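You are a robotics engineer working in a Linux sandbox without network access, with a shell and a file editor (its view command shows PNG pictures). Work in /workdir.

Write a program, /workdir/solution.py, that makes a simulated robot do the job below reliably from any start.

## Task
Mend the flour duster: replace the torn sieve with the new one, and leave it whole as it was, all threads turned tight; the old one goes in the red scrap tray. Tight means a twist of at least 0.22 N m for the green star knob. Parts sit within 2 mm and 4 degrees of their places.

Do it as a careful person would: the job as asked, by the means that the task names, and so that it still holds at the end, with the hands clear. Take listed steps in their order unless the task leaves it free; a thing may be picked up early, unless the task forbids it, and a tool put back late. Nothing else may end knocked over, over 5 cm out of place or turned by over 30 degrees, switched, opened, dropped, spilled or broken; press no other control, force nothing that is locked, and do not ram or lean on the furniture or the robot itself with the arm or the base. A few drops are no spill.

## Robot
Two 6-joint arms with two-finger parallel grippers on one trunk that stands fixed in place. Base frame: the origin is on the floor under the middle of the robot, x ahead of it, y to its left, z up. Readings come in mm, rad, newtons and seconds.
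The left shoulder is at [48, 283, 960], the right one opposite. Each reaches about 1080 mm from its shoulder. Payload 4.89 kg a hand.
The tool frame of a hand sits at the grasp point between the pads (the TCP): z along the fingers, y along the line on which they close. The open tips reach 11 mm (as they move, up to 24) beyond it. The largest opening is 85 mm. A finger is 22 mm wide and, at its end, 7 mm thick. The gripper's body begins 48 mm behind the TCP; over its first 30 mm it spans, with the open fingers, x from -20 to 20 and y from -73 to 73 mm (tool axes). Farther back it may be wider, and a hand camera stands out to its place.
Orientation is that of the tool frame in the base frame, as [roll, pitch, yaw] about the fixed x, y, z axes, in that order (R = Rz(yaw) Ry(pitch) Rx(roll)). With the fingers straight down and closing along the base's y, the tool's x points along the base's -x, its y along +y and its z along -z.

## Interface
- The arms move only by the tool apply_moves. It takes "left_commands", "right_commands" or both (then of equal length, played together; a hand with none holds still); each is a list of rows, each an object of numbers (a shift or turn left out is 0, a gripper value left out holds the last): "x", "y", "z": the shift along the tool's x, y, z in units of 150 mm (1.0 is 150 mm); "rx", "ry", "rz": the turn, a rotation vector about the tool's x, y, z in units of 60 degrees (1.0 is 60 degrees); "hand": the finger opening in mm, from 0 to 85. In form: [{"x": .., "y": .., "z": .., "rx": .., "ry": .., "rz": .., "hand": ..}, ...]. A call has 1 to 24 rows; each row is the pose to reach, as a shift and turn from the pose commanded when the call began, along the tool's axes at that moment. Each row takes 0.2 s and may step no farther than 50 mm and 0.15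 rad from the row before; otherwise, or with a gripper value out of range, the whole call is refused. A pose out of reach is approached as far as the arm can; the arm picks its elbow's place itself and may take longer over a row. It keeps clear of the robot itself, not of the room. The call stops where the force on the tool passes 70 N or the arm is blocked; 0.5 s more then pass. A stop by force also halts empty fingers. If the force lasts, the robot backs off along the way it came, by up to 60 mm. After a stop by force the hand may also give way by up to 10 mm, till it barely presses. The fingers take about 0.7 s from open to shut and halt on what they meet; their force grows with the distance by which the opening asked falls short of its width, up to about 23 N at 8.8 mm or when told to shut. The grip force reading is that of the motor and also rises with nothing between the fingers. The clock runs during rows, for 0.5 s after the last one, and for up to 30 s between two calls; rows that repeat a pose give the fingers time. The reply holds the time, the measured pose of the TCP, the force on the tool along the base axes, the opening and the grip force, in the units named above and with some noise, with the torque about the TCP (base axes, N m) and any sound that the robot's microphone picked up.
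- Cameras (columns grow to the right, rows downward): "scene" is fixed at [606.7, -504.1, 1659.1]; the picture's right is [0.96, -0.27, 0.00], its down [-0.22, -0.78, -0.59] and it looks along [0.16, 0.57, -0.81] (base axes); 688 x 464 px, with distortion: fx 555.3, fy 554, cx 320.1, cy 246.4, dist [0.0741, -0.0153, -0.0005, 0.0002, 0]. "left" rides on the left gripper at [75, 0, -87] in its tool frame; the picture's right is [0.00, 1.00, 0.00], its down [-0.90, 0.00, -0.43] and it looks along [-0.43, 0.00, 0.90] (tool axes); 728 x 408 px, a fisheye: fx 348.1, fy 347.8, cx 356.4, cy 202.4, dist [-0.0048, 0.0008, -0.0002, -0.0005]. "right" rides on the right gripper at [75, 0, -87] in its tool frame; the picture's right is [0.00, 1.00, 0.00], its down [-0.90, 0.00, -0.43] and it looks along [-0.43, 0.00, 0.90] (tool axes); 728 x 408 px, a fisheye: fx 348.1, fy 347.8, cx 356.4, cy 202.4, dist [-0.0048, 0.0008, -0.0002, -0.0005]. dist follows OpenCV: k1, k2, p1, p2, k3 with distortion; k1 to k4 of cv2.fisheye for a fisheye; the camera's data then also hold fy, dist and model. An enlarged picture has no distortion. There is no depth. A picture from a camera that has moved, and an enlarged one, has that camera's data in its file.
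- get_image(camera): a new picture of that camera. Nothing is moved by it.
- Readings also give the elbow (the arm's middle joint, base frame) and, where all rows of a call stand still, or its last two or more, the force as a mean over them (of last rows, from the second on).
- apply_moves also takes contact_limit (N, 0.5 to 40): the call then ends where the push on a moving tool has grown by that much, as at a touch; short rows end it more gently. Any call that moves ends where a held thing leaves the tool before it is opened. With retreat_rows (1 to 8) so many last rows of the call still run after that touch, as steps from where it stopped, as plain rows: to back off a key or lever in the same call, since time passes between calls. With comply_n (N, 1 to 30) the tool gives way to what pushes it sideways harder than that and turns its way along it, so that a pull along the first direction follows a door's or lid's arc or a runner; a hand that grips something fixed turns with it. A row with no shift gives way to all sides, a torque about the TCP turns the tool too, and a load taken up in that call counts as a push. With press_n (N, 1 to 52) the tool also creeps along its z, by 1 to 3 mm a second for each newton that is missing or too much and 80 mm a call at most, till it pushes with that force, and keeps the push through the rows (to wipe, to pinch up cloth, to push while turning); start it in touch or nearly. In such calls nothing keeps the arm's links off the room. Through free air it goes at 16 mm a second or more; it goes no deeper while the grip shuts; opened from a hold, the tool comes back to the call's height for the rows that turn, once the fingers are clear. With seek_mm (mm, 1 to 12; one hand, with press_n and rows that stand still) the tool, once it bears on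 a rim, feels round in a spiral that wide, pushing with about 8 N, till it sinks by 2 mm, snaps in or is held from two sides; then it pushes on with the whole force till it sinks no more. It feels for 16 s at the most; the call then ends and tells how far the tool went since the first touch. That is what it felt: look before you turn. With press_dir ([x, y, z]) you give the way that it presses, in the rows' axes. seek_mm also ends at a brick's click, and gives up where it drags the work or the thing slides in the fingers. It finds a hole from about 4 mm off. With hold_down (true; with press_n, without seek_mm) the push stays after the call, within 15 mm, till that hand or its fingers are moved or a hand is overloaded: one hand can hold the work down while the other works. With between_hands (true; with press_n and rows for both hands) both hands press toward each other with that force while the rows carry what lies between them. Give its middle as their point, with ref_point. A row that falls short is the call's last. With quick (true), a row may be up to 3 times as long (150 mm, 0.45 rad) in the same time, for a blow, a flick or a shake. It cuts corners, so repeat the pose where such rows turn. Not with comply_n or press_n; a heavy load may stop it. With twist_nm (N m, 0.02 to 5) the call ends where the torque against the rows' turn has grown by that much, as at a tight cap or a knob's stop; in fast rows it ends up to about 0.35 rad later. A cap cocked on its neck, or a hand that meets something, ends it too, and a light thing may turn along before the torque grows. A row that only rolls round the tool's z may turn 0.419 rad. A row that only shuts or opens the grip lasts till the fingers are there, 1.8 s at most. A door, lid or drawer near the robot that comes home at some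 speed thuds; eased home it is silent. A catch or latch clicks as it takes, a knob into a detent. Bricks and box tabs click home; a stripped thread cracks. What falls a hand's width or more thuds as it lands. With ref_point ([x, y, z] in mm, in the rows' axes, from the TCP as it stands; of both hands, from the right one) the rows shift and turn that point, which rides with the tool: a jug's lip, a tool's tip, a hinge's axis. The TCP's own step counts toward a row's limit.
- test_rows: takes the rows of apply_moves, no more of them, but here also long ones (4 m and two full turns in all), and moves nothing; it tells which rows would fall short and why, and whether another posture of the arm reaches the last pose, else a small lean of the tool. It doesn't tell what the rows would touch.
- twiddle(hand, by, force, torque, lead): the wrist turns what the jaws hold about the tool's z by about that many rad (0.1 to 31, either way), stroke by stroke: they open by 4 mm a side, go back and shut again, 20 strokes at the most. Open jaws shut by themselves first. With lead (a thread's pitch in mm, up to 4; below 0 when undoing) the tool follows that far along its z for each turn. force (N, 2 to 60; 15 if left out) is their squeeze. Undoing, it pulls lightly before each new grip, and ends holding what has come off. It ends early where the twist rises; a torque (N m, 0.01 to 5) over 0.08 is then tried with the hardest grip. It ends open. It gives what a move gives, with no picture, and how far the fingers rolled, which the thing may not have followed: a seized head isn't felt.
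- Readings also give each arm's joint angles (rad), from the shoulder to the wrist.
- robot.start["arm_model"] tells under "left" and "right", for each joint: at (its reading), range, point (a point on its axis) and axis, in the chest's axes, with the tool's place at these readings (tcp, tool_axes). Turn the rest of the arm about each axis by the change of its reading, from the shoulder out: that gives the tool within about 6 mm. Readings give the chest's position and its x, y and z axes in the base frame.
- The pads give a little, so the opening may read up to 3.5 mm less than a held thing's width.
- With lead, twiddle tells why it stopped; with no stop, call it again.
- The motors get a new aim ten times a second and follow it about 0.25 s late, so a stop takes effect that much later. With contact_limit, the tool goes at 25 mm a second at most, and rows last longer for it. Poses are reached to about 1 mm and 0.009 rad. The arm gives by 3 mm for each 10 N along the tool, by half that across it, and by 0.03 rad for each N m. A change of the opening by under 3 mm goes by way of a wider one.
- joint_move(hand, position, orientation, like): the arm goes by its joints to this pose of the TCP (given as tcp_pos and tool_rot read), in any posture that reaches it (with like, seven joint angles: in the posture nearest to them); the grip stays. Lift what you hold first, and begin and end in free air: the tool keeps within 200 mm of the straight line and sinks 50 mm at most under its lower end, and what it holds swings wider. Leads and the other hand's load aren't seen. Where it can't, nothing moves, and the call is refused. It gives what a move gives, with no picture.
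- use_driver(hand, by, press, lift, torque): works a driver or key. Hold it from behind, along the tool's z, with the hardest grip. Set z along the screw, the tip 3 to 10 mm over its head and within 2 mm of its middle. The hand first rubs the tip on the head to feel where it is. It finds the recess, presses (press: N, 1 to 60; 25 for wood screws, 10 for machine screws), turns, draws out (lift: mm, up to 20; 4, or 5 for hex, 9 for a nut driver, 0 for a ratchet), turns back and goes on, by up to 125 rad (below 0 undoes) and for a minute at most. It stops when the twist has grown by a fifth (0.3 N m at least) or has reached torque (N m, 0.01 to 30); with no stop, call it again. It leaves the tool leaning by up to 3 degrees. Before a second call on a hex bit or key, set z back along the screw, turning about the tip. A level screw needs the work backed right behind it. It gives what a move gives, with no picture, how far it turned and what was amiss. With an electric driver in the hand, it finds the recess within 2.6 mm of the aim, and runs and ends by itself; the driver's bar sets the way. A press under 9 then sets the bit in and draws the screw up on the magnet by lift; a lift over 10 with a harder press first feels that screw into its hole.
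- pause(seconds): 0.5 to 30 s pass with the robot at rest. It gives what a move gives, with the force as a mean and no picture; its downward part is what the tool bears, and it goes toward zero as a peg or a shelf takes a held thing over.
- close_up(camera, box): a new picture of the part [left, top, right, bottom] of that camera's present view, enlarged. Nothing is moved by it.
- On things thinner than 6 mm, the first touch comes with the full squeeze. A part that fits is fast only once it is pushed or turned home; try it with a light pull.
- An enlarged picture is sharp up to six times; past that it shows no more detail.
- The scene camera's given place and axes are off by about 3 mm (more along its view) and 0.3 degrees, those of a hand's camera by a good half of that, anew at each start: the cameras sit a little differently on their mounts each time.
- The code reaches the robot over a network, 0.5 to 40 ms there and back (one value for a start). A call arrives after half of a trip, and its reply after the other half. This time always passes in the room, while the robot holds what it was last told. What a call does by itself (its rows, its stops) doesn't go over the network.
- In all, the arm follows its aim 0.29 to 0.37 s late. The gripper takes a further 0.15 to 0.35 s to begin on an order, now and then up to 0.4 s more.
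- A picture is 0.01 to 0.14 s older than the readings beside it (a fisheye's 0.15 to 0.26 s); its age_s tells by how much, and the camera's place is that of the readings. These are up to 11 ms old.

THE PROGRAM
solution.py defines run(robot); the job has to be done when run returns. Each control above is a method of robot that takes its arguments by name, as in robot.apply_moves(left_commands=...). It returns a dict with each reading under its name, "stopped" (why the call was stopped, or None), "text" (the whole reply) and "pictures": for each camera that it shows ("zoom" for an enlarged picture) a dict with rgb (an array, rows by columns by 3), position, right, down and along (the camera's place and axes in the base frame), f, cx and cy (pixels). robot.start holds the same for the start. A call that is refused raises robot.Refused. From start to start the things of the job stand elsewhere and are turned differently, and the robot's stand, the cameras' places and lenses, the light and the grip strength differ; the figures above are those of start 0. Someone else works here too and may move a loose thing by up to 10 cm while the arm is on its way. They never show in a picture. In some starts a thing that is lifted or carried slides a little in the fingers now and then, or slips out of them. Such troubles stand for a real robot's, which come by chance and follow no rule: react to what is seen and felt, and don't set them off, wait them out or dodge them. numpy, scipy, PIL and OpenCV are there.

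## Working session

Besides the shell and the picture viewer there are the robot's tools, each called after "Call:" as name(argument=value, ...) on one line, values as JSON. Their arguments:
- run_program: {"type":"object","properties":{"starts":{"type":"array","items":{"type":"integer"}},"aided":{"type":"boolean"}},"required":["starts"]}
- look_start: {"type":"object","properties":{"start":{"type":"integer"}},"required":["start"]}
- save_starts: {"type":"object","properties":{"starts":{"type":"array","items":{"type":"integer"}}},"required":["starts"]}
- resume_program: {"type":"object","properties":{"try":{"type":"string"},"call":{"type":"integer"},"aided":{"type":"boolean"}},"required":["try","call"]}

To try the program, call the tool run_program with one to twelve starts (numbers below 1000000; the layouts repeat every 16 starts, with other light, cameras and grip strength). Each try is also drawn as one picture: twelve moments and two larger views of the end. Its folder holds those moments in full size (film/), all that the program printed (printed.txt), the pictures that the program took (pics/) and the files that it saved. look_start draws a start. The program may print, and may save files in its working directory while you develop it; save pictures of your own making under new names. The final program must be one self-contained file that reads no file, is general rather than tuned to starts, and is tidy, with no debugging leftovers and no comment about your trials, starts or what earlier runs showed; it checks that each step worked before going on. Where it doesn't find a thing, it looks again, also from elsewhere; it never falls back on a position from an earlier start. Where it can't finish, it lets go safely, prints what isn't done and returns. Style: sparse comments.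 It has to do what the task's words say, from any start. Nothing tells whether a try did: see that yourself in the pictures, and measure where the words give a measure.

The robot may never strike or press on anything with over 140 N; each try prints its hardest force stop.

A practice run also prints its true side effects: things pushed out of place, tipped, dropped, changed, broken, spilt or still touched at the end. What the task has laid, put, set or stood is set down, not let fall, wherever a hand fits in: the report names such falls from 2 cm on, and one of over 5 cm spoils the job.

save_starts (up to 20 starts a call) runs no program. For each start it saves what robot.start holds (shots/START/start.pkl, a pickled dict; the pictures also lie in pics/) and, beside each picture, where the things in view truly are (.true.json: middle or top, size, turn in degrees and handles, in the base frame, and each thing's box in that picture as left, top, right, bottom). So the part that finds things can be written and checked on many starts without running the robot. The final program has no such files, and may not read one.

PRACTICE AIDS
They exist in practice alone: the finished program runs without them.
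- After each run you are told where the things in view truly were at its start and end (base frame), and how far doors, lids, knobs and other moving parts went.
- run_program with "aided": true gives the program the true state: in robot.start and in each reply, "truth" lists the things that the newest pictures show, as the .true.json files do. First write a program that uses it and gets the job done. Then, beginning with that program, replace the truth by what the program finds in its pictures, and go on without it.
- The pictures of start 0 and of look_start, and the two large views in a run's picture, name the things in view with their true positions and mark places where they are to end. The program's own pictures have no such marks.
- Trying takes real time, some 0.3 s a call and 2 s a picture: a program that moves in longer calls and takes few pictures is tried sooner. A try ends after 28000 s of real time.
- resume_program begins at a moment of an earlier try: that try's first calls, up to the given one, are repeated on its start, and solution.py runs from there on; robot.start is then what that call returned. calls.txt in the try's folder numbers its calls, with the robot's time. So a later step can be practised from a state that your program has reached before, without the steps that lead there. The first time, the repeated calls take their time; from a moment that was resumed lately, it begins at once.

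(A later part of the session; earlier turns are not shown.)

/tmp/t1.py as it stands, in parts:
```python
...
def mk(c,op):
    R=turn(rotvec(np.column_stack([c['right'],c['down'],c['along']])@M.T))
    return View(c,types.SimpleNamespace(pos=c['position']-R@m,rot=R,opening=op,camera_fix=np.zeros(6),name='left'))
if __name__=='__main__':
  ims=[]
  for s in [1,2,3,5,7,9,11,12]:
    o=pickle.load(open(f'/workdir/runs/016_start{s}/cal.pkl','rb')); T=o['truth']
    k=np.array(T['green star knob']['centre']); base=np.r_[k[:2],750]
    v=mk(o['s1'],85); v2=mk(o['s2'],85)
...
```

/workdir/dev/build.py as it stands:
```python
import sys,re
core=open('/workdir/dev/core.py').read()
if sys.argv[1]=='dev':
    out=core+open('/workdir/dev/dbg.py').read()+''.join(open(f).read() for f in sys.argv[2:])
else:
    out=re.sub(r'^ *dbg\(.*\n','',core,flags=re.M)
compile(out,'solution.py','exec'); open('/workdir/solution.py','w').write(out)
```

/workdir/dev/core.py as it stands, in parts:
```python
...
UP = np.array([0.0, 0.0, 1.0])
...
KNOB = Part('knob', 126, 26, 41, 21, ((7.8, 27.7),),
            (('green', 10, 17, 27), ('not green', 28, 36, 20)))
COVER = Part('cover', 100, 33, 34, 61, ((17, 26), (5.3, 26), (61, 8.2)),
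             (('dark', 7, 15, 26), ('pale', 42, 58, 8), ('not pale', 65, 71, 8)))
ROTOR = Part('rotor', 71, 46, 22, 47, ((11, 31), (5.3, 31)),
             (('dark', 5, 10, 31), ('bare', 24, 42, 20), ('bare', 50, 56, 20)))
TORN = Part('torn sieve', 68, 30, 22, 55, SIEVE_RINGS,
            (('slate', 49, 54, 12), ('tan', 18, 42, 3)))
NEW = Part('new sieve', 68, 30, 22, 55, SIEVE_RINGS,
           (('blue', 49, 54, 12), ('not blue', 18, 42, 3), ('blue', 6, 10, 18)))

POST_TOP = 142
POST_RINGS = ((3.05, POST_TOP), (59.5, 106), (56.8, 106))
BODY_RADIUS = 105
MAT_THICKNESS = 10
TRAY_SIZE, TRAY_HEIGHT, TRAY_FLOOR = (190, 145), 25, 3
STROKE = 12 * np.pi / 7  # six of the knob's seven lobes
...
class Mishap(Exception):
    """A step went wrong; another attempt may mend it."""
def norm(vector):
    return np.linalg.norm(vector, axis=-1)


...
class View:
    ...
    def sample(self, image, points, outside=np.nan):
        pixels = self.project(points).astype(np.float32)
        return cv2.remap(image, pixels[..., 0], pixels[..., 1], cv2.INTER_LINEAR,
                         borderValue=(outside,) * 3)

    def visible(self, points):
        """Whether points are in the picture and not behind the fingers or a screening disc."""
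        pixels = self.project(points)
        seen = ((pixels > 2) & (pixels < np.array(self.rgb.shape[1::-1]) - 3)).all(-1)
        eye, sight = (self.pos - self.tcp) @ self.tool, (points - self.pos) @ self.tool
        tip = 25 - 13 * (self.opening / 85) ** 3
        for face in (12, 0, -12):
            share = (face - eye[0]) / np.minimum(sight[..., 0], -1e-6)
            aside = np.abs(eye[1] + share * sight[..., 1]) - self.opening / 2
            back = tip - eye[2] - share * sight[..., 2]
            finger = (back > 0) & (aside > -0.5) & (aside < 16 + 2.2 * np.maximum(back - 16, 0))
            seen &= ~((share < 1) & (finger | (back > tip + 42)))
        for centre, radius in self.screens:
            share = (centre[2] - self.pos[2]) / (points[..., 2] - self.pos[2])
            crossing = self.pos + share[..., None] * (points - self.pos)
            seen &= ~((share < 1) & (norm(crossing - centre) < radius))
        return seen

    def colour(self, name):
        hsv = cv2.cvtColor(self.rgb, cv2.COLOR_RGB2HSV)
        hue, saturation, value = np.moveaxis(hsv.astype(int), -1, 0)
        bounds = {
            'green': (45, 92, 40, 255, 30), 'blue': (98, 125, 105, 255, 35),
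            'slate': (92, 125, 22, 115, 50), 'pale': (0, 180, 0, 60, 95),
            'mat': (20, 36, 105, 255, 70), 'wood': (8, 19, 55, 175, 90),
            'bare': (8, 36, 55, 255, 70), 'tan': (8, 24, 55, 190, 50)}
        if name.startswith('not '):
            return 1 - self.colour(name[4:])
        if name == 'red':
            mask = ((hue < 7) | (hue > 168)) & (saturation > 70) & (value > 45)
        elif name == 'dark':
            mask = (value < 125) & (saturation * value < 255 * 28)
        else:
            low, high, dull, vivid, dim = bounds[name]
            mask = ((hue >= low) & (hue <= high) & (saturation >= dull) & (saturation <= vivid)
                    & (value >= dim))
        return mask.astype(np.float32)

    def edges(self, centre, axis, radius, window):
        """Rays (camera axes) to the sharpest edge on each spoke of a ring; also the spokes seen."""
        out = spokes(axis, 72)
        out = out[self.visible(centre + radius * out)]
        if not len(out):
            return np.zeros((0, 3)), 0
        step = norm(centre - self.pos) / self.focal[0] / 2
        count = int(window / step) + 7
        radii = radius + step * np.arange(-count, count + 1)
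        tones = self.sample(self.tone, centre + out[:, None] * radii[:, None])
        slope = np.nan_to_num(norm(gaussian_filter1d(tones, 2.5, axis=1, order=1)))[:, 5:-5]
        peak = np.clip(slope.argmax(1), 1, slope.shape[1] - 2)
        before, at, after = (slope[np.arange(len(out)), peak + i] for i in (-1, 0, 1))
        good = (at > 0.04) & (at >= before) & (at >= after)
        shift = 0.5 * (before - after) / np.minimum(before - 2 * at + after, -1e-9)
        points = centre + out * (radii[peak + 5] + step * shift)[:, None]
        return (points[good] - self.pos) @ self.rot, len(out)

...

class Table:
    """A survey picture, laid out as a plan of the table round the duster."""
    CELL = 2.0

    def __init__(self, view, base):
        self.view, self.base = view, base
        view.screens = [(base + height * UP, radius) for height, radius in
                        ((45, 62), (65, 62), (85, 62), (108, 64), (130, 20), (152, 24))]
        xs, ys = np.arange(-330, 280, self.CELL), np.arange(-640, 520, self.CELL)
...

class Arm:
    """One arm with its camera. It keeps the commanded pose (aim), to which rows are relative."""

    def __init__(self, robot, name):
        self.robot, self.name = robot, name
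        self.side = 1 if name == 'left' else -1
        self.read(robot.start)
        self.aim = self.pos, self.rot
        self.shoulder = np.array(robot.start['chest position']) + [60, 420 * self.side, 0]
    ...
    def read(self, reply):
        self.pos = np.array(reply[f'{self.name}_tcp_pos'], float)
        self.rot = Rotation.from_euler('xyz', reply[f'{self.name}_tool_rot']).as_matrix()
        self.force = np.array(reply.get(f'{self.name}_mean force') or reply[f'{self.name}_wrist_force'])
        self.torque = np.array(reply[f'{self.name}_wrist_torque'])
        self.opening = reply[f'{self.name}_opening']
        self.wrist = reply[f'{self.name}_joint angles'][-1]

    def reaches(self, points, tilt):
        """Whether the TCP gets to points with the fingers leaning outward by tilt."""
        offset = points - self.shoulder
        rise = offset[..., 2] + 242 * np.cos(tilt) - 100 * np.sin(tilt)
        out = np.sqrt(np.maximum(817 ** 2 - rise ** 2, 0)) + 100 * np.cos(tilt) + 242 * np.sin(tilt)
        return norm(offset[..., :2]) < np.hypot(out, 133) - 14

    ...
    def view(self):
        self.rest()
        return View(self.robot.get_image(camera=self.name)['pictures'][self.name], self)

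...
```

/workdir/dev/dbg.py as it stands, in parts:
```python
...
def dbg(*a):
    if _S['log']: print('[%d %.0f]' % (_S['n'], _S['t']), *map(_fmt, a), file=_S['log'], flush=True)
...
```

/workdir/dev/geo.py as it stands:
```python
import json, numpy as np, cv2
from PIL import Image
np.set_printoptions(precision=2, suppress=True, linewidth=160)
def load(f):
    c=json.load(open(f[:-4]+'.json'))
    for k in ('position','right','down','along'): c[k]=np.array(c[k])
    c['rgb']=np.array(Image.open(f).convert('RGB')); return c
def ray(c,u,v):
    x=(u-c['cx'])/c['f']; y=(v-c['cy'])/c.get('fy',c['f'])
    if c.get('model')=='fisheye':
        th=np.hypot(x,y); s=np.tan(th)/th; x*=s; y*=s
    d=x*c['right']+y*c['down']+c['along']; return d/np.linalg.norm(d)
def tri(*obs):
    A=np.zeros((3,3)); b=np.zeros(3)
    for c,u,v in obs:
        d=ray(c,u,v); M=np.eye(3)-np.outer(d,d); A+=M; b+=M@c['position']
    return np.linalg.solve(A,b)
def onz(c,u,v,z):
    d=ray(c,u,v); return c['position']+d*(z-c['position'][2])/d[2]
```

View /tmp/m1.png

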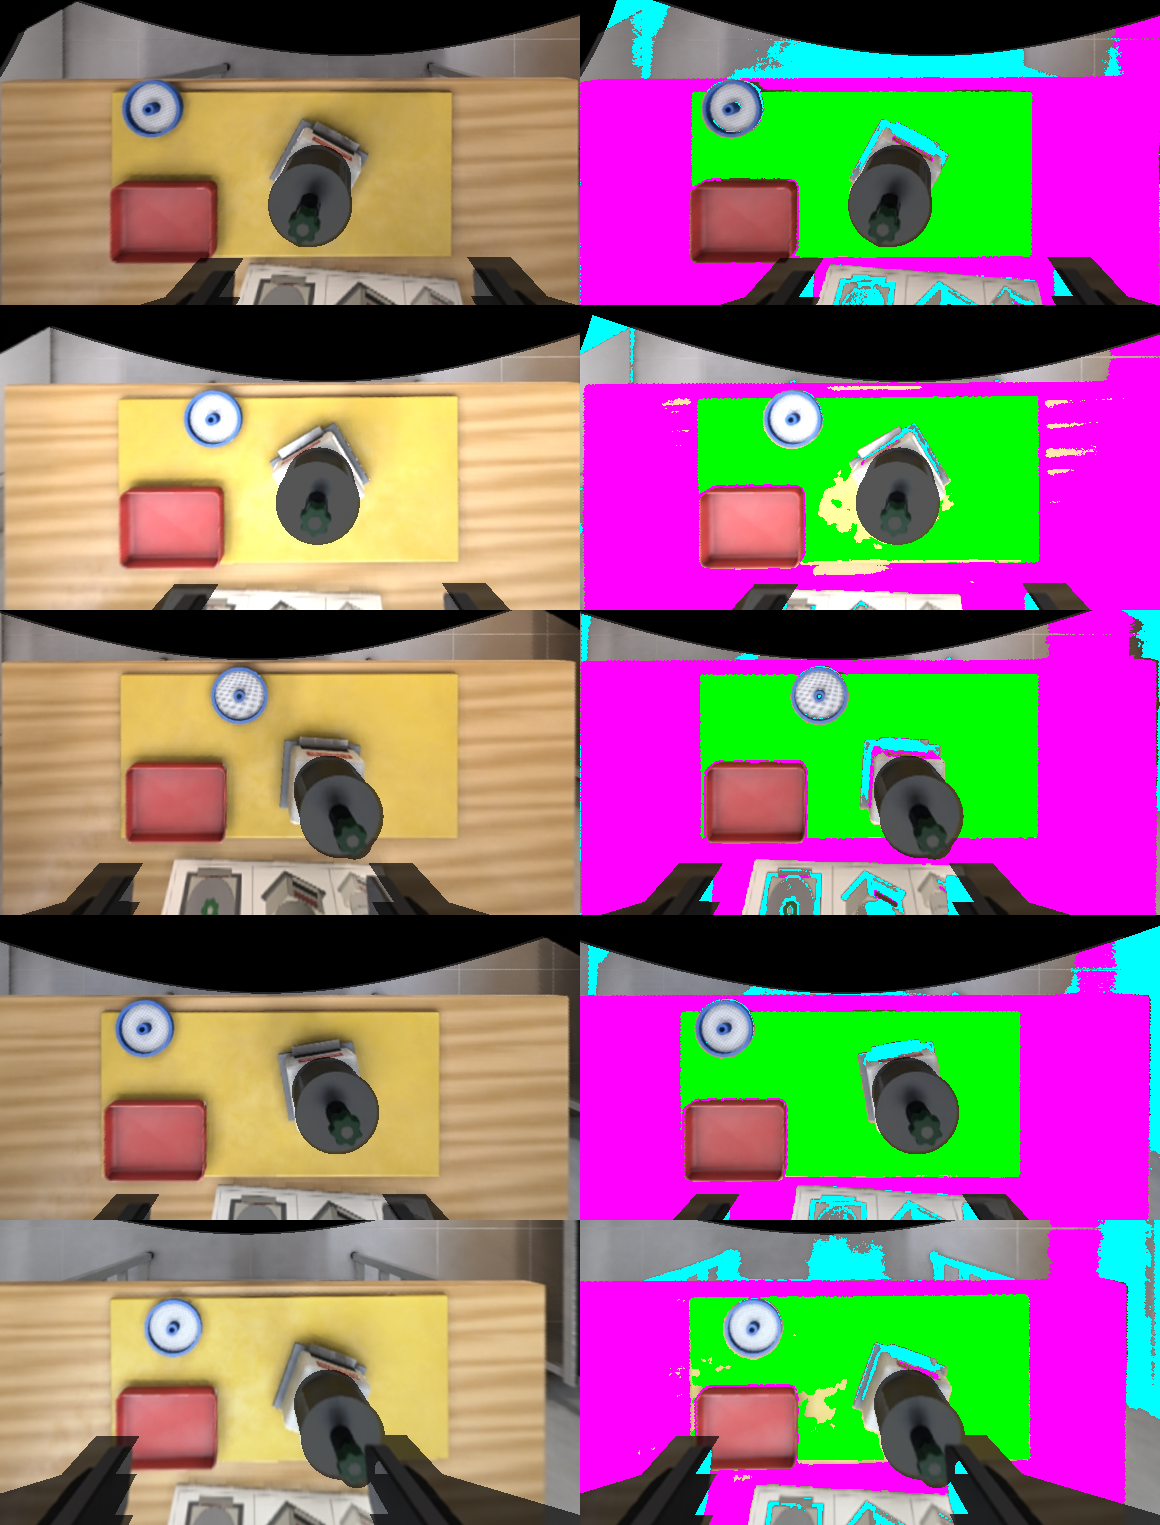

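```bash
cd /workdir && python - <<'E'
s=open('dev/core.py').read()
a=s.index("    def colour(self, name):"); b=s.index("    def edges(self")
s=s[:a]+'''    def colour(self, name):
        if name.startswith('not '):
            return 1 - self.colour(name[4:])
        hue, saturation, value = np.moveaxis(cv2.cvtColor(self.rgb, cv2.COLOR_RGB2HSV).astype(int), -1, 0)
        if name == 'dark':
            light = np.percentile(value, 75)
            mask = (value < 0.65 * light) & (saturation * value < 36 * light)
        else:
            first, last, dull, vivid, dim = COLOURS[name]
            mask = (((hue - first) % 180 <= last - first) & (saturation >= dull)
                    & (saturation <= vivid) & (value >= dim))
        return mask.astype(np.float32)

'''+s[b:]
s=s.replace('''POST_TOP = 142
''','''# First and last hue, least and most saturation, least value.
COLOURS = {'green': (45, 92, 40, 255, 30), 'blue': (98, 125, 90, 255, 35),
           'slate': (92, 125, 20, 105, 50), 'pale': (0, 179, 0, 55, 95),
           'red': (-12, 6, 70, 255, 45), 'bare': (10, 36, 58, 255, 70)}

POST_TOP = 142
''')
s=s.replace("(('green', 10, 17, 27), ('not green', 28, 36, 20))","(('green', 10, 17, 27), ('bare', 30, 40, 15))")
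s=s.replace("(('dark', 7, 15, 26), ('pale', 42, 58, 8), ('not pale', 65, 71, 8))","(('dark', 7, 15, 26), ('pale', 42, 58, 8), ('bare', 65, 71, 8))")
s=s.replace("('tan', 18, 42, 3)","('bare', 18, 42, 3)")
s=s.replace("(aside < 16 + 2.2 * np.maximum(back - 16, 0))","(aside < 16 + 2.5 * np.maximum(back - 8, 0))")
a=s.index("class Table:"); b=s.index("class Arm:")
s=s[:a]+'''def outline_of(mask):
    """The corners (column, row) of the least rectangle round the mask's largest patch."""
    mask = cv2.morphologyEx(mask.astype(np.uint8), cv2.MORPH_OPEN, np.ones((3, 3)))
    outlines = cv2.findContours(mask, cv2.RETR_EXTERNAL, cv2.CHAIN_APPROX_NONE)[0]
    if not outlines:
        raise Mishap('the picture does not show the work')
    largest = max(outlines, key=lambda points: cv2.contourArea(cv2.convexHull(points)))
    return cv2.boxPoints(cv2.minAreaRect(largest))


class Table:
    """A survey picture, laid out as a plan of the table round the duster."""
    CELL = 2.0

    def __init__(self, view, base):
        self.view, self.base = view, base
        view.screens = [(base + height * UP, radius) for height, radius in
                        ((45, 62), (65, 62), (85, 62), (108, 64), (130, 20), (152, 24))]
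        xs, ys = np.arange(-340, 300, self.CELL), np.arange(-580, 480, self.CELL)
        self.grid = base + np.stack(np.meshgrid(xs, ys, [0.0], indexing='ij'), -1)[:, :, 0]
        self.seen = {}
        hue = cv2.cvtColor(view.sample(view.rgb, self.grid, 0), cv2.COLOR_RGB2HSV)[..., 0].astype(int)
        bare = self.plan('bare') > 0.5
        yellow = np.percentile(hue[bare & (norm(self.grid - base) < 190)], 60)
        corners = outline_of(bare & (np.abs(hue - yellow) <= 3))
        dbg('mat', yellow, (corners[:, ::-1] * self.CELL + self.grid[0, 0, :2]).round().tolist())
        self.mat = cv2.fillConvexPoly(np.zeros(bare.shape, np.uint8), corners.astype(np.int32), 1) > 0

    def visible(self, height):
        if height not in self.seen:
            self.seen[height] = self.view.visible(self.grid + height * UP).astype(np.float32)
        return self.seen[height]

    def plan(self, colour, height=0):
        return self.view.sample(self.view.colour(colour), self.grid + height * UP, 0.0) * self.visible(height)

    def depth_in(self, region):
        padded = np.pad(region.astype(np.uint8), 1)
        return cv2.distanceTransform(padded, cv2.DIST_L2, 5)[1:-1, 1:-1] * self.CELL

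    def share(self, colour, inner, outer, height):
        """For each cell, the share of the visible band round it that has this colour."""
        steps = np.arange(-(outer // self.CELL), outer // self.CELL + 1) * self.CELL
        radius = np.hypot(*np.meshgrid(steps, steps))
        band = ((radius >= inner) & (radius <= outer)).astype(np.float32)
        return (cv2.filter2D(self.plan(colour, height), -1, band)
                / np.maximum(cv2.filter2D(self.visible(height), -1, band), 0.7 * band.sum()))

    def find(self, part):
        score = np.prod([self.share(*mark) for mark in part.marks], axis=0)
        score *= cv2.dilate(self.mat.astype(np.uint8), np.ones((111, 111)))
        cell = np.unravel_index(score.argmax(), score.shape)
        dbg('find', part.name, self.grid[cell], score[cell])
        if score[cell] < 0.3:
            return None
        foot, sight = self.grid[cell], self.grid[cell] - self.view.pos
        return foot if self.mat[cell] else foot - MAT_THICKNESS * sight / sight[2]

    def tray(self):
        """The middle of the tray's floor and the direction of its long side."""
        red = (self.plan('red') > 0.5) & (self.plan('red', TRAY_HEIGHT) > 0.5)
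        corners = outline_of(red)[:, ::-1] * self.CELL + self.grid[0, 0, :2]
        sides = np.array(sorted(np.diff(corners[:3], axis=0), key=norm, reverse=True))
        dbg('tray', corners.mean(0), norm(sides))
        if np.abs(norm(sides) - TRAY_SIZE).max() > 12:
            raise Mishap('the tray is not wholly in view')
        return (np.append(corners.mean(0), self.base[2] + TRAY_FLOOR),
                np.append(sides[0] / norm(sides[0]), 0.0))

    def free_spot(self, part, wish, arms):
        """The place on the mat nearest to wish with room for the part and the hand."""
        clear = cv2.medianBlur((self.plan('bare') > 0.5).astype(np.uint8), 3)
        allowed = ((self.depth_in(clear) > max(part.radius + 14, 45))
                   & (self.depth_in(self.mat) > max(part.radius, 30))
                   & (norm(self.grid - self.base) > max(BODY_RADIUS + part.radius + 12, 160)))
        for arm in arms:
            allowed &= arm.reaches(self.grid + 110 * UP, 0.0)
        if not allowed.any():
            raise Mishap(f'no free place for the {part.name}')
        spots = self.grid[allowed]
        return spots[norm(spots - wish).argmin()]


'''+s[b:]
s=s.replace("TRAY_SIZE, TRAY_HEIGHT, TRAY_FLOOR = (190, 145), 25, 3","TRAY_SIZE, TRAY_HEIGHT, TRAY_FLOOR = (186, 140), 25, 3")
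open('dev/core.py','w').write(s)
E
python dev/build.py dev; cat > /tmp/t2.py <<'E'
exec(open('/tmp/t1.py').read().split("if __name__")[0])
print=S._print
for s in [1,2,3,5,7,9,11,12]:
    o=pickle.load(open(f'/workdir/runs/016_start{s}/cal.pkl','rb')); T=o['truth']
    k=np.array(T['green star knob']['centre']); base=np.r_[k[:2],750]; v=mk(o['s1'],85)
    t0=time.time(); t=Table(v,base); t.tray()
    for p in (NEW,TORN,KNOB,COVER,ROTOR): t.find(p)
    print(time.time()-t0)
ims=[]
for r,n,op in [(8,139,22),(8,144,22),(10,244,34),(10,262,41),(8,132,56),(8,116,22)]:
    v=mk(load(f'/workdir/runs/{r:03d}_start0/pics/{n:03d}_zoom.png'),op)
    u=np.stack(np.meshgrid(np.arange(v.rgb.shape[1]),np.arange(v.rgb.shape[0])),-1)
    d=np.concatenate([(u-v.middle)/v.focal,np.ones(u.shape[:2]+(1,))],-1)@v.rot.T
    P=v.pos+d*((v.tcp[2]-20-v.pos[2])/d[...,2])[...,None]
    im=v.rgb.copy(); h=~v.visible(P); im[h]=im[h]//2+np.array([100,0,0],'uint8'); ims.append(cv2.resize(im,(500,500)))
cv2.imwrite('/tmp/m1.png',np.vstack([np.hstack(ims[:3]),np.hstack(ims[3:])])[...,::-1])
E
python /tmp/t2.py
```

```text
[0 0] mat 22.000 [[673.0, -315.0], [673.0, 369.0], [1005.0, 369.0], [1005.0, -315.0]]
[0 0] tray [ 922. -197.] [184. 138.]
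[0 0] find new sieve [ 703. -221.  750.] 0.916
[0 0] find torn sieve [739.  13. 750.] 0.123
[0 0] find knob [1075.   45.  750.] 0.005
[0 0] find cover [625.  -7. 750.] 0.302
[0 0] find rotor [1013.  403.  750.] 0.545
1.4028832912445068
[0 0] mat 27.000 [[636.0, -251.0], [630.0, 424.0], [958.0, 427.0], [965.0, -248.0]]
[0 0] tray [ 880. -135.] [182. 140.]
[0 0] find new sieve [670. -56. 750.] 0.966
[0 0] find torn sieve [686. 234. 750.] 0.159
[0 0] find knob [ 436. -428.  750.] 0.000
[0 0] find cover [ 556. -350.  750.] 0.190
[0 0] find rotor [1006.  396.  750.] 0.757
1.3817107677459717
[0 0] mat 23.000 [[679.0, -244.0], [679.0, 434.0], [1013.0, 434.0], [1013.0, -244.0]]
[0 0] tray [ 929.13 -127.03] [183.68 138.57]
[0 0] find new sieve [ 769. -176.  750.] 0.911
[0 0] find torn sieve [ 707. -132.  750.] 0.185
[0 0] find knob [ 503. -462.  750.] 0.000
[0 0] find cover [593. 518. 750.] 0.488
[0 0] find rotor [1009.  394.  750.] 0.706
1.3655116558074951
[0 0] mat 23.000 [[1003.0, -177.0], [670.0, -172.0], [680.0, 507.0], [1014.0, 502.0]]
[0 0] tray [920. -58.] [182. 138.]
[0 0] find new sieve [763.  23. 750.] 0.936
[0 0] find torn sieve [811. 109. 750.] 0.094
[0 0] find knob [1111.  141.  750.] 0.024
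[0 0] find cover [595. 551. 750.] 0.375
[0 0] find rotor [1009.  397.  750.] 0.634
1.4036669731140137
[0 0] mat 24.000 [[633.0, -279.0], [633.0, 401.0], [967.0, 401.0], [967.0, -279.0]]
[0 0] tray [ 880. -163.] [184. 138.]
[0 0] find new sieve [ 683. -193.  750.] 0.934
[0 0] find torn sieve [ 643. -107.  750.] 0.082
[0 0] find knob [ 391. -427.  750.] 0.000
[0 0] find cover [1029.  185.  750.] 0.349
[0 0] find rotor [661. 191. 750.] 0.507
1.3948023319244385
[0 0] mat 22.000 [[627.0, -97.0], [627.0, 581.0], [957.0, 581.0], [957.0, -97.0]]
[0 0] tray [876.  23.] [184. 138.]
[0 0] find new sieve [669. 143. 750.] 0.911
[0 0] find torn sieve [835. 185. 750.] 0.153
[0 0] find knob [1047.   95.  750.] 0.019
[0 0] find cover [1047.   53.  750.] 0.304
[0 0] find rotor [759. 331. 750.] 0.511
1.3643276691436768
[0 0] mat 23.000 [[634.0, -167.0], [634.0, 511.0], [966.0, 511.0], [966.0, -167.0]]
[0 0] tray [882. -48.] [182. 140.]
[0 0] find new sieve [666. -73. 750.] 0.972
[0 0] find torn sieve [632.  -3. 750.] 0.237
[0 0] find knob [1054.  143.  750.] 0.000
[0 0] find cover [568. 559. 750.] 0.392
[0 0] find rotor [714. 207. 750.] 0.462
1.3166241645812988
[0 0] mat 25.000 [[727.0, -110.0], [720.0, 566.0], [1051.0, 570.0], [1058.0, -106.0]]
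[0 0] tray [974.  12.] [184. 138.]
[0 0] find new sieve [779.  22. 750.] 0.940
[0 0] find torn sieve [853. 202. 750.] 0.193
[0 0] find knob [1167.   96.  750.] 0.000
[0 0] find cover [643. 218. 750.] 0.320
[0 0] find rotor [665. 676. 750.] 0.960
1.2621607780456543
```

View /tmp/m1.png

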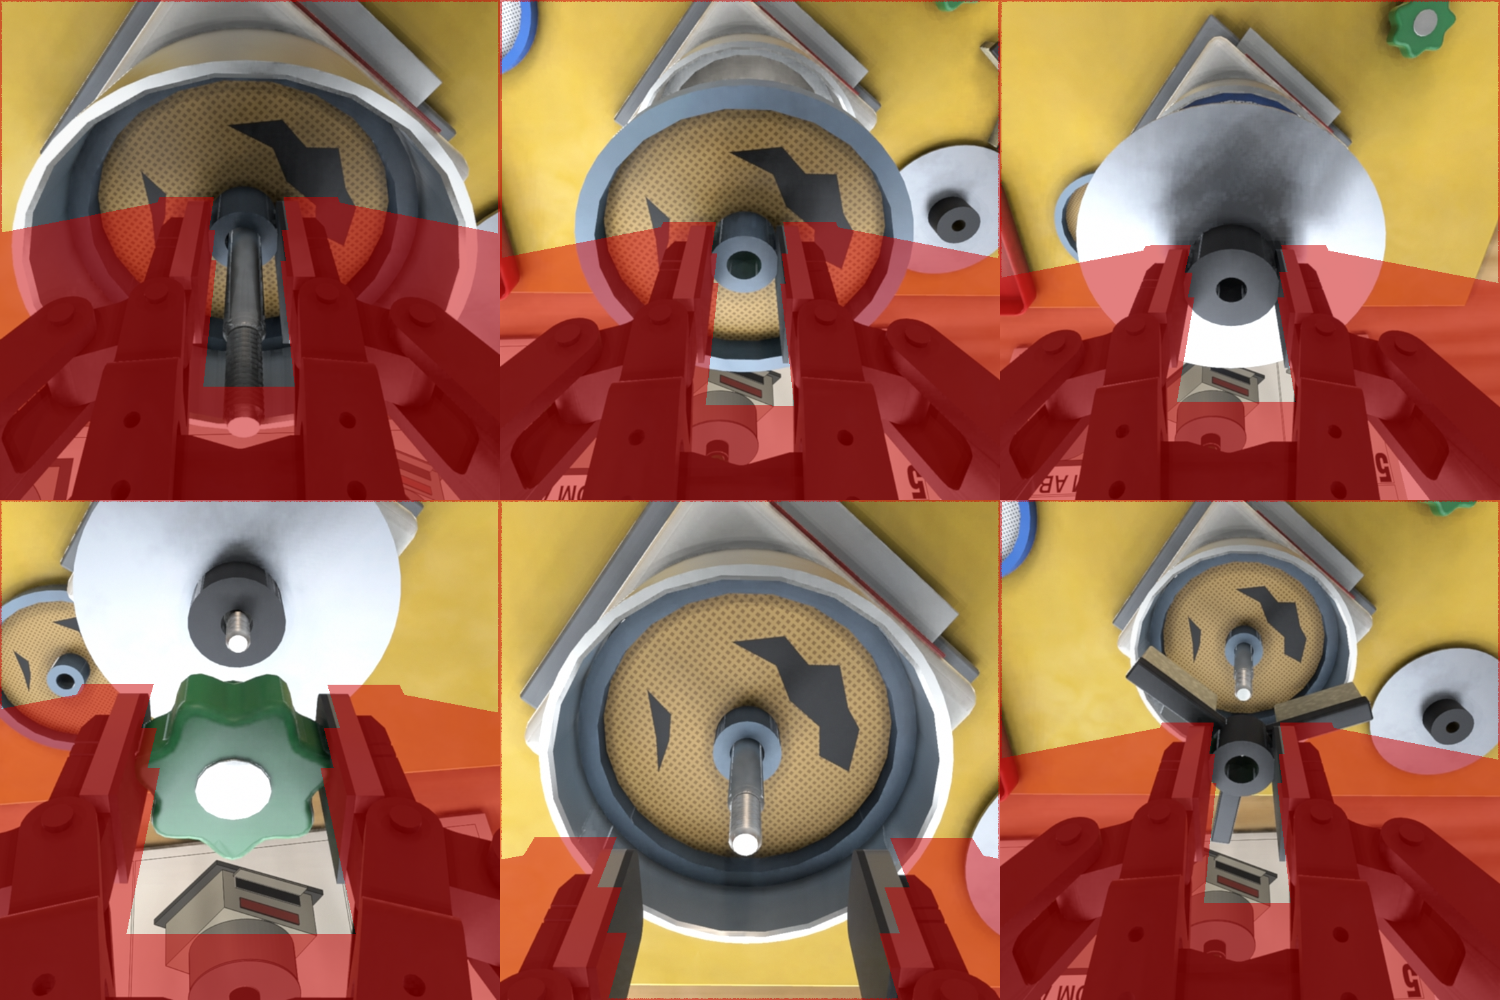

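```bash
cd /workdir && python - <<'E'
s=open('dev/core.py').read()
a=s.index("        tip = 25 - 13 *"); b=s.index("        for centre, radius in self.screens")
s=s[:a]+'''        wide = (self.opening / 85) ** 3
        tip = 26 - 11 * wide
        for face, first in ((20, 28), (13, 0), (0, 0), (-13, 0)):
            share = (face - eye[0]) / np.minimum(sight[..., 0], -1e-6)
            aside = np.abs(eye[1] + share * sight[..., 1]) - self.opening / 2
            back = tip - eye[2] - share * sight[..., 2]
            outside = 13 + 0.45 * back + 3 * np.maximum(back - 34 + 12 * wide, 0)
            finger = (back > first) & (aside > -0.5 - 3 * wide) & (aside < outside)
            seen &= ~((share < 1) & (finger | (back > tip + 46)))
'''+s[b:]
s=s.replace('''        if name == 'dark':
            light = np.percentile(value, 75)
            mask = (value < 0.65 * light) & (saturation * value < 36 * light)
        else:
            first, last, dull, vivid, dim = COLOURS[name]
            mask = (((hue - first) % 180 <= last - first) & (saturation >= dull)
                    & (saturation <= vivid) & (value >= dim))
''','''        light = np.percentile(value, 75)
        mask = (value < 0.62 * light) & (saturation * value < 42 * light)
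        if name != 'dark':
            first, last, dull, vivid = COLOURS[name]
            mask = (((hue - first) % 180 <= last - first) & (saturation >= dull)
                    & (saturation <= vivid) & ~(mask & (name in ('bare', 'pale'))))
''')
a=s.index("# First and last hue"); b=s.index("POST_TOP = 142")
s=s[:a]+'''# First and last hue, least and most saturation.
COLOURS = {'green': (45, 92, 40, 255), 'blue': (98, 125, 90, 255), 'slate': (92, 125, 20, 105),
           'pale': (0, 179, 0, 50), 'red': (-12, 6, 70, 255), 'bare': (10, 36, 62, 255)}

'''+s[b:]
open('dev/core.py','w').write(s)
E
python dev/build.py dev; python /tmp/t2.py | grep -v "mat\|tray" | awk '{printf "%s ", $0; if (NR%6==0) print ""}' | sed 's/\[0 0\] find//g;s/750\.//g'
```

```text
 new sieve [ 703. -221.  ] 0.916  torn sieve [739.  13. ] 0.123  knob [1095.   35.  ] 0.000  cover [627. -79. ] 0.146  rotor [767. 161. ] 0.403 1.5434343814849854 
 new sieve [670. -56. ] 0.966  torn sieve [686. 234. ] 0.159  knob [ 740. -200.  ] 0.000  cover [ 556. -356.  ] 0.132  rotor [684. 178. ] 0.406 1.4496545791625977 
 new sieve [ 769. -176.  ] 0.911  torn sieve [ 707. -132.  ] 0.181  knob [893.  16. ] 0.000  cover [609. 512. ] 0.165  rotor [747. 130. ] 0.426 1.3928580284118652 
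 new sieve [763.  23. ] 0.936  torn sieve [811. 109. ] 0.094  knob [1115.  141.  ] 0.001  cover [629. 379. ] 0.251  rotor [749. 241. ] 0.544 1.4221405982971191 
 new sieve [ 683. -193.  ] 0.934  torn sieve [ 643. -107.  ] 0.082  knob [ 763. -389.  ] 0.000  cover [1029.  193.  ] 0.281  rotor [661. 191. ] 0.498 1.4088163375854492 
 new sieve [669. 143. ] 0.911  torn sieve [835. 185. ] 0.153  knob [1067.  -43.  ] 0.000  cover [1041.   69.  ] 0.165  rotor [759. 237. ] 0.499 1.4112780094146729 
 new sieve [666. -73. ] 0.972  torn sieve [632.  -3. ] 0.234  knob [1058.   17.  ] 0.000  cover [582. 589. ] 0.192  rotor [694. 295. ] 0.441 1.397343635559082 
 new sieve [779.  22. ] 0.940  torn sieve [853. 202. ] 0.192  knob [1167.  108.  ] 0.000  cover [649. 376. ] 0.212  rotor [835. 350. ] 0.426 1.4100232124328613 
```

View /tmp/m1.png

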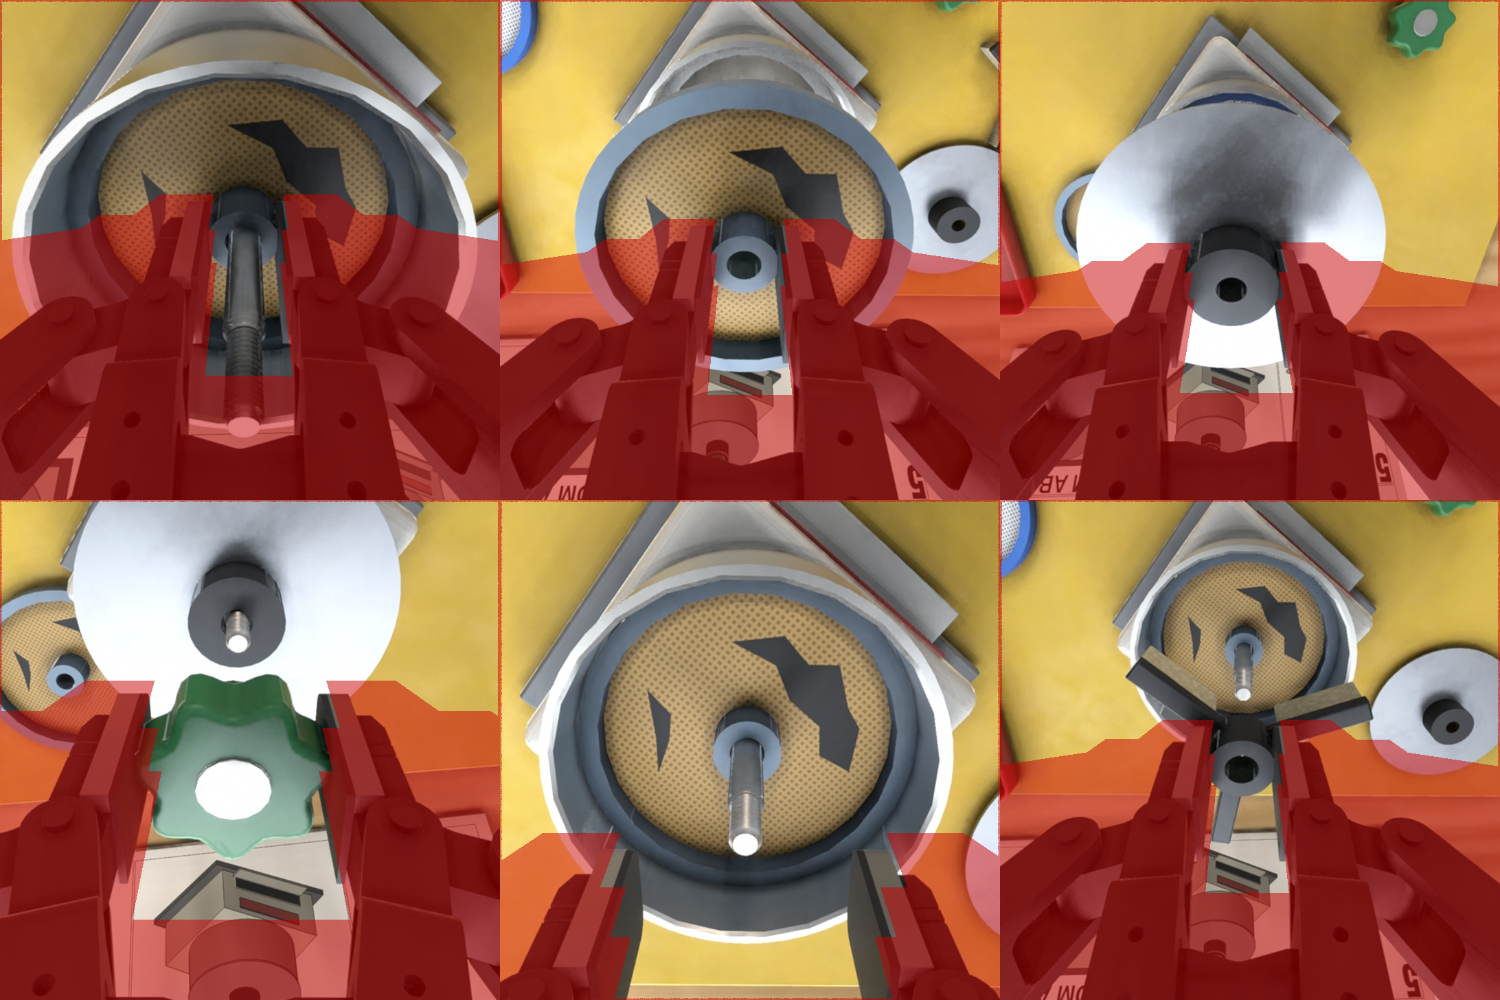

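```bash
cd /workdir && sed -i 's/3 \* np.maximum(back - 34 + 12 \* wide, 0)/3 * np.maximum(back - 46 + 22 * wide, 0)/' dev/core.py && python dev/build.py dev
```

```text
(no output)
```

Call:
run_program(starts=[0,1,9,12], aided=true)

```text
start 0: the program ran to its end; ended at 315 s after 210 calls; force stops 0; side effects: none; picture: runs/017_start0/film.png
truly, at the start (base frame, mm): flour duster middle [776.0, 133.0, 821.0], turned -129.0 degrees; new sieve middle [701.0, -68.0, 759.0], turned -72.0 degrees; duster cover middle [780.0, 129.0, 863.0], turned -129.0 degrees; green star knob middle [780.0, 129.0, 889.0], turned -129.0 degrees; red scrap tray top [873.0, -173.0, 753.0], turned -90.0 degrees
truly, at the end (base frame, mm): flour duster middle [776.0, 132.0, 821.0], turned -129.0 degrees; new sieve middle [701.0, -68.0, 759.0], turned -72.0 degrees; brush rotor middle [715.0, 335.0, 765.0], turned -129.0 degrees; duster cover middle [849.0, 325.0, 763.0], turned -129.0 degrees; green star knob middle [658.0, 272.0, 763.0], turned 14.0 degrees; torn sieve middle [870.0, -193.0, 763.0], turned -150.0 degrees; red scrap tray top [873.0, -173.0, 753.0], turned -90.0 degrees
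Trouble: the tray is not wholly in view
Trouble: the tray is not wholly in view
Trouble: the tray is not wholly in view
Trouble: the tray is not wholly in view
Trouble: the tray is not wholly in view
Trouble: the tray is not wholly in view
Not done: put the torn sieve in the tray; put the new sieve in; put the rotor back; put the cover back; screw the knob on tight

start 1: the program ran to its end; ended at 465 s after 288 calls; force stops 0; side effects: none; picture: runs/017_start1/film.png
truly, at the start (base frame, mm): flour duster middle [817.0, 107.0, 821.0], turned -119.0 degrees; new sieve middle [705.0, -219.0, 759.0], turned 111.0 degrees; duster cover middle [821.0, 105.0, 863.0], turned -119.0 degrees; green star knob middle [821.0, 105.0, 889.0], turned -119.0 degrees; red scrap tray top [920.0, -190.0, 753.0], turned -90.0 degrees
truly, at the end (base frame, mm): flour duster middle [816.0, 108.0, 821.0], turned -119.0 degrees; new sieve middle [705.0, -219.0, 759.0], turned 111.0 degrees; brush rotor middle [717.0, -33.0, 765.0], turned -119.0 degrees; duster cover middle [892.0, 305.0, 763.0], turned -119.0 degrees; green star knob middle [704.0, 255.0, 763.0], turned 24.0 degrees; torn sieve middle [821.0, 105.0, 827.0], turned -119.0 degrees; red scrap tray top [920.0, -190.0, 753.0], turned -90.0 degrees
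Trouble: the rotor does not lie well in the fingers
Trouble: the torn sieve does not lie well in the fingers
Trouble: the torn sieve does not lie well in the fingers
Trouble: the torn sieve does not lie well in the fingers
Trouble: the torn sieve does not lie well in the fingers
Trouble: the torn sieve does not lie well in the fingers
Trouble: the torn sieve does not lie well in the fingers
Trouble: the torn sieve does not lie well in the fingers
Not done: put the torn sieve in the tray; put the new sieve in; put the rotor back; put the cover back; screw the knob on tight

start 9: the program ran to its end; ended at 571 s after 417 calls; force stops 0; side effects: none; picture: runs/017_start9/film.png
truly, at the start (base frame, mm): flour duster middle [826.0, 305.0, 821.0], turned -94.0 degrees; new sieve middle [670.0, 146.0, 759.0], turned -88.0 degrees; duster cover middle [831.0, 305.0, 863.0], turned -94.0 degrees; green star knob middle [831.0, 305.0, 889.0], turned -94.0 degrees; red scrap tray top [875.0, 25.0, 753.0], turned -90.0 degrees
truly, at the end (base frame, mm): flour duster middle [825.0, 305.0, 821.0], turned -94.0 degrees; duster cover middle [831.0, 304.0, 863.0], turned -94.0 degrees; green star knob middle [831.0, 305.0, 889.0], turned 36.0 degrees; torn sieve middle [876.0, 41.0, 763.0], turned -94.0 degrees; red scrap tray top [875.0, 25.0, 753.0], turned -90.0 degrees; yellow parts board middle [795.0, 245.0, 745.0], turned -90.0 degrees
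Trouble: the rotor does not lie well in the fingers
Trouble: the rotor does not lie well in the fingers
The duster is mended.

start 12: the program ran to its end; ended at 287 s after 190 calls; force stops 0; side effects: none; picture: runs/017_start12/film.png
truly, at the start (base frame, mm): flour duster middle [896.0, 314.0, 821.0], turned -110.0 degrees; new sieve middle [783.0, 24.0, 759.0], turned -168.0 degrees; duster cover middle [901.0, 312.0, 863.0], turned -110.0 degrees; green star knob middle [901.0, 312.0, 889.0], turned -110.0 degrees; red scrap tray top [973.0, 16.0, 753.0], turned -90.0 degrees
truly, at the end (base frame, mm): flour duster middle [896.0, 314.0, 821.0], turned -110.0 degrees; new sieve middle [783.0, 24.0, 759.0], turned -168.0 degrees; brush rotor middle [766.0, 205.0, 765.0], turned -109.0 degrees; duster cover middle [909.0, 512.0, 763.0], turned -109.0 degrees; green star knob middle [770.0, 462.0, 763.0], turned 50.0 degrees; torn sieve middle [974.0, 31.0, 763.0], turned -125.0 degrees; red scrap tray top [973.0, 16.0, 753.0], turned -90.0 degrees; yellow parts board middle [891.0, 235.0, 745.0], turned -90.0 degrees
Trouble: the tray is not wholly in view
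Trouble: the tray is not wholly in view
Trouble: the tray is not wholly in view
Trouble: the tray is not wholly in view
Trouble: the tray is not wholly in view
Trouble: the tray is not wholly in view
Not done: put the torn sieve in the tray; put the new sieve in; put the rotor back; put the cover back; screw the knob on tight
```

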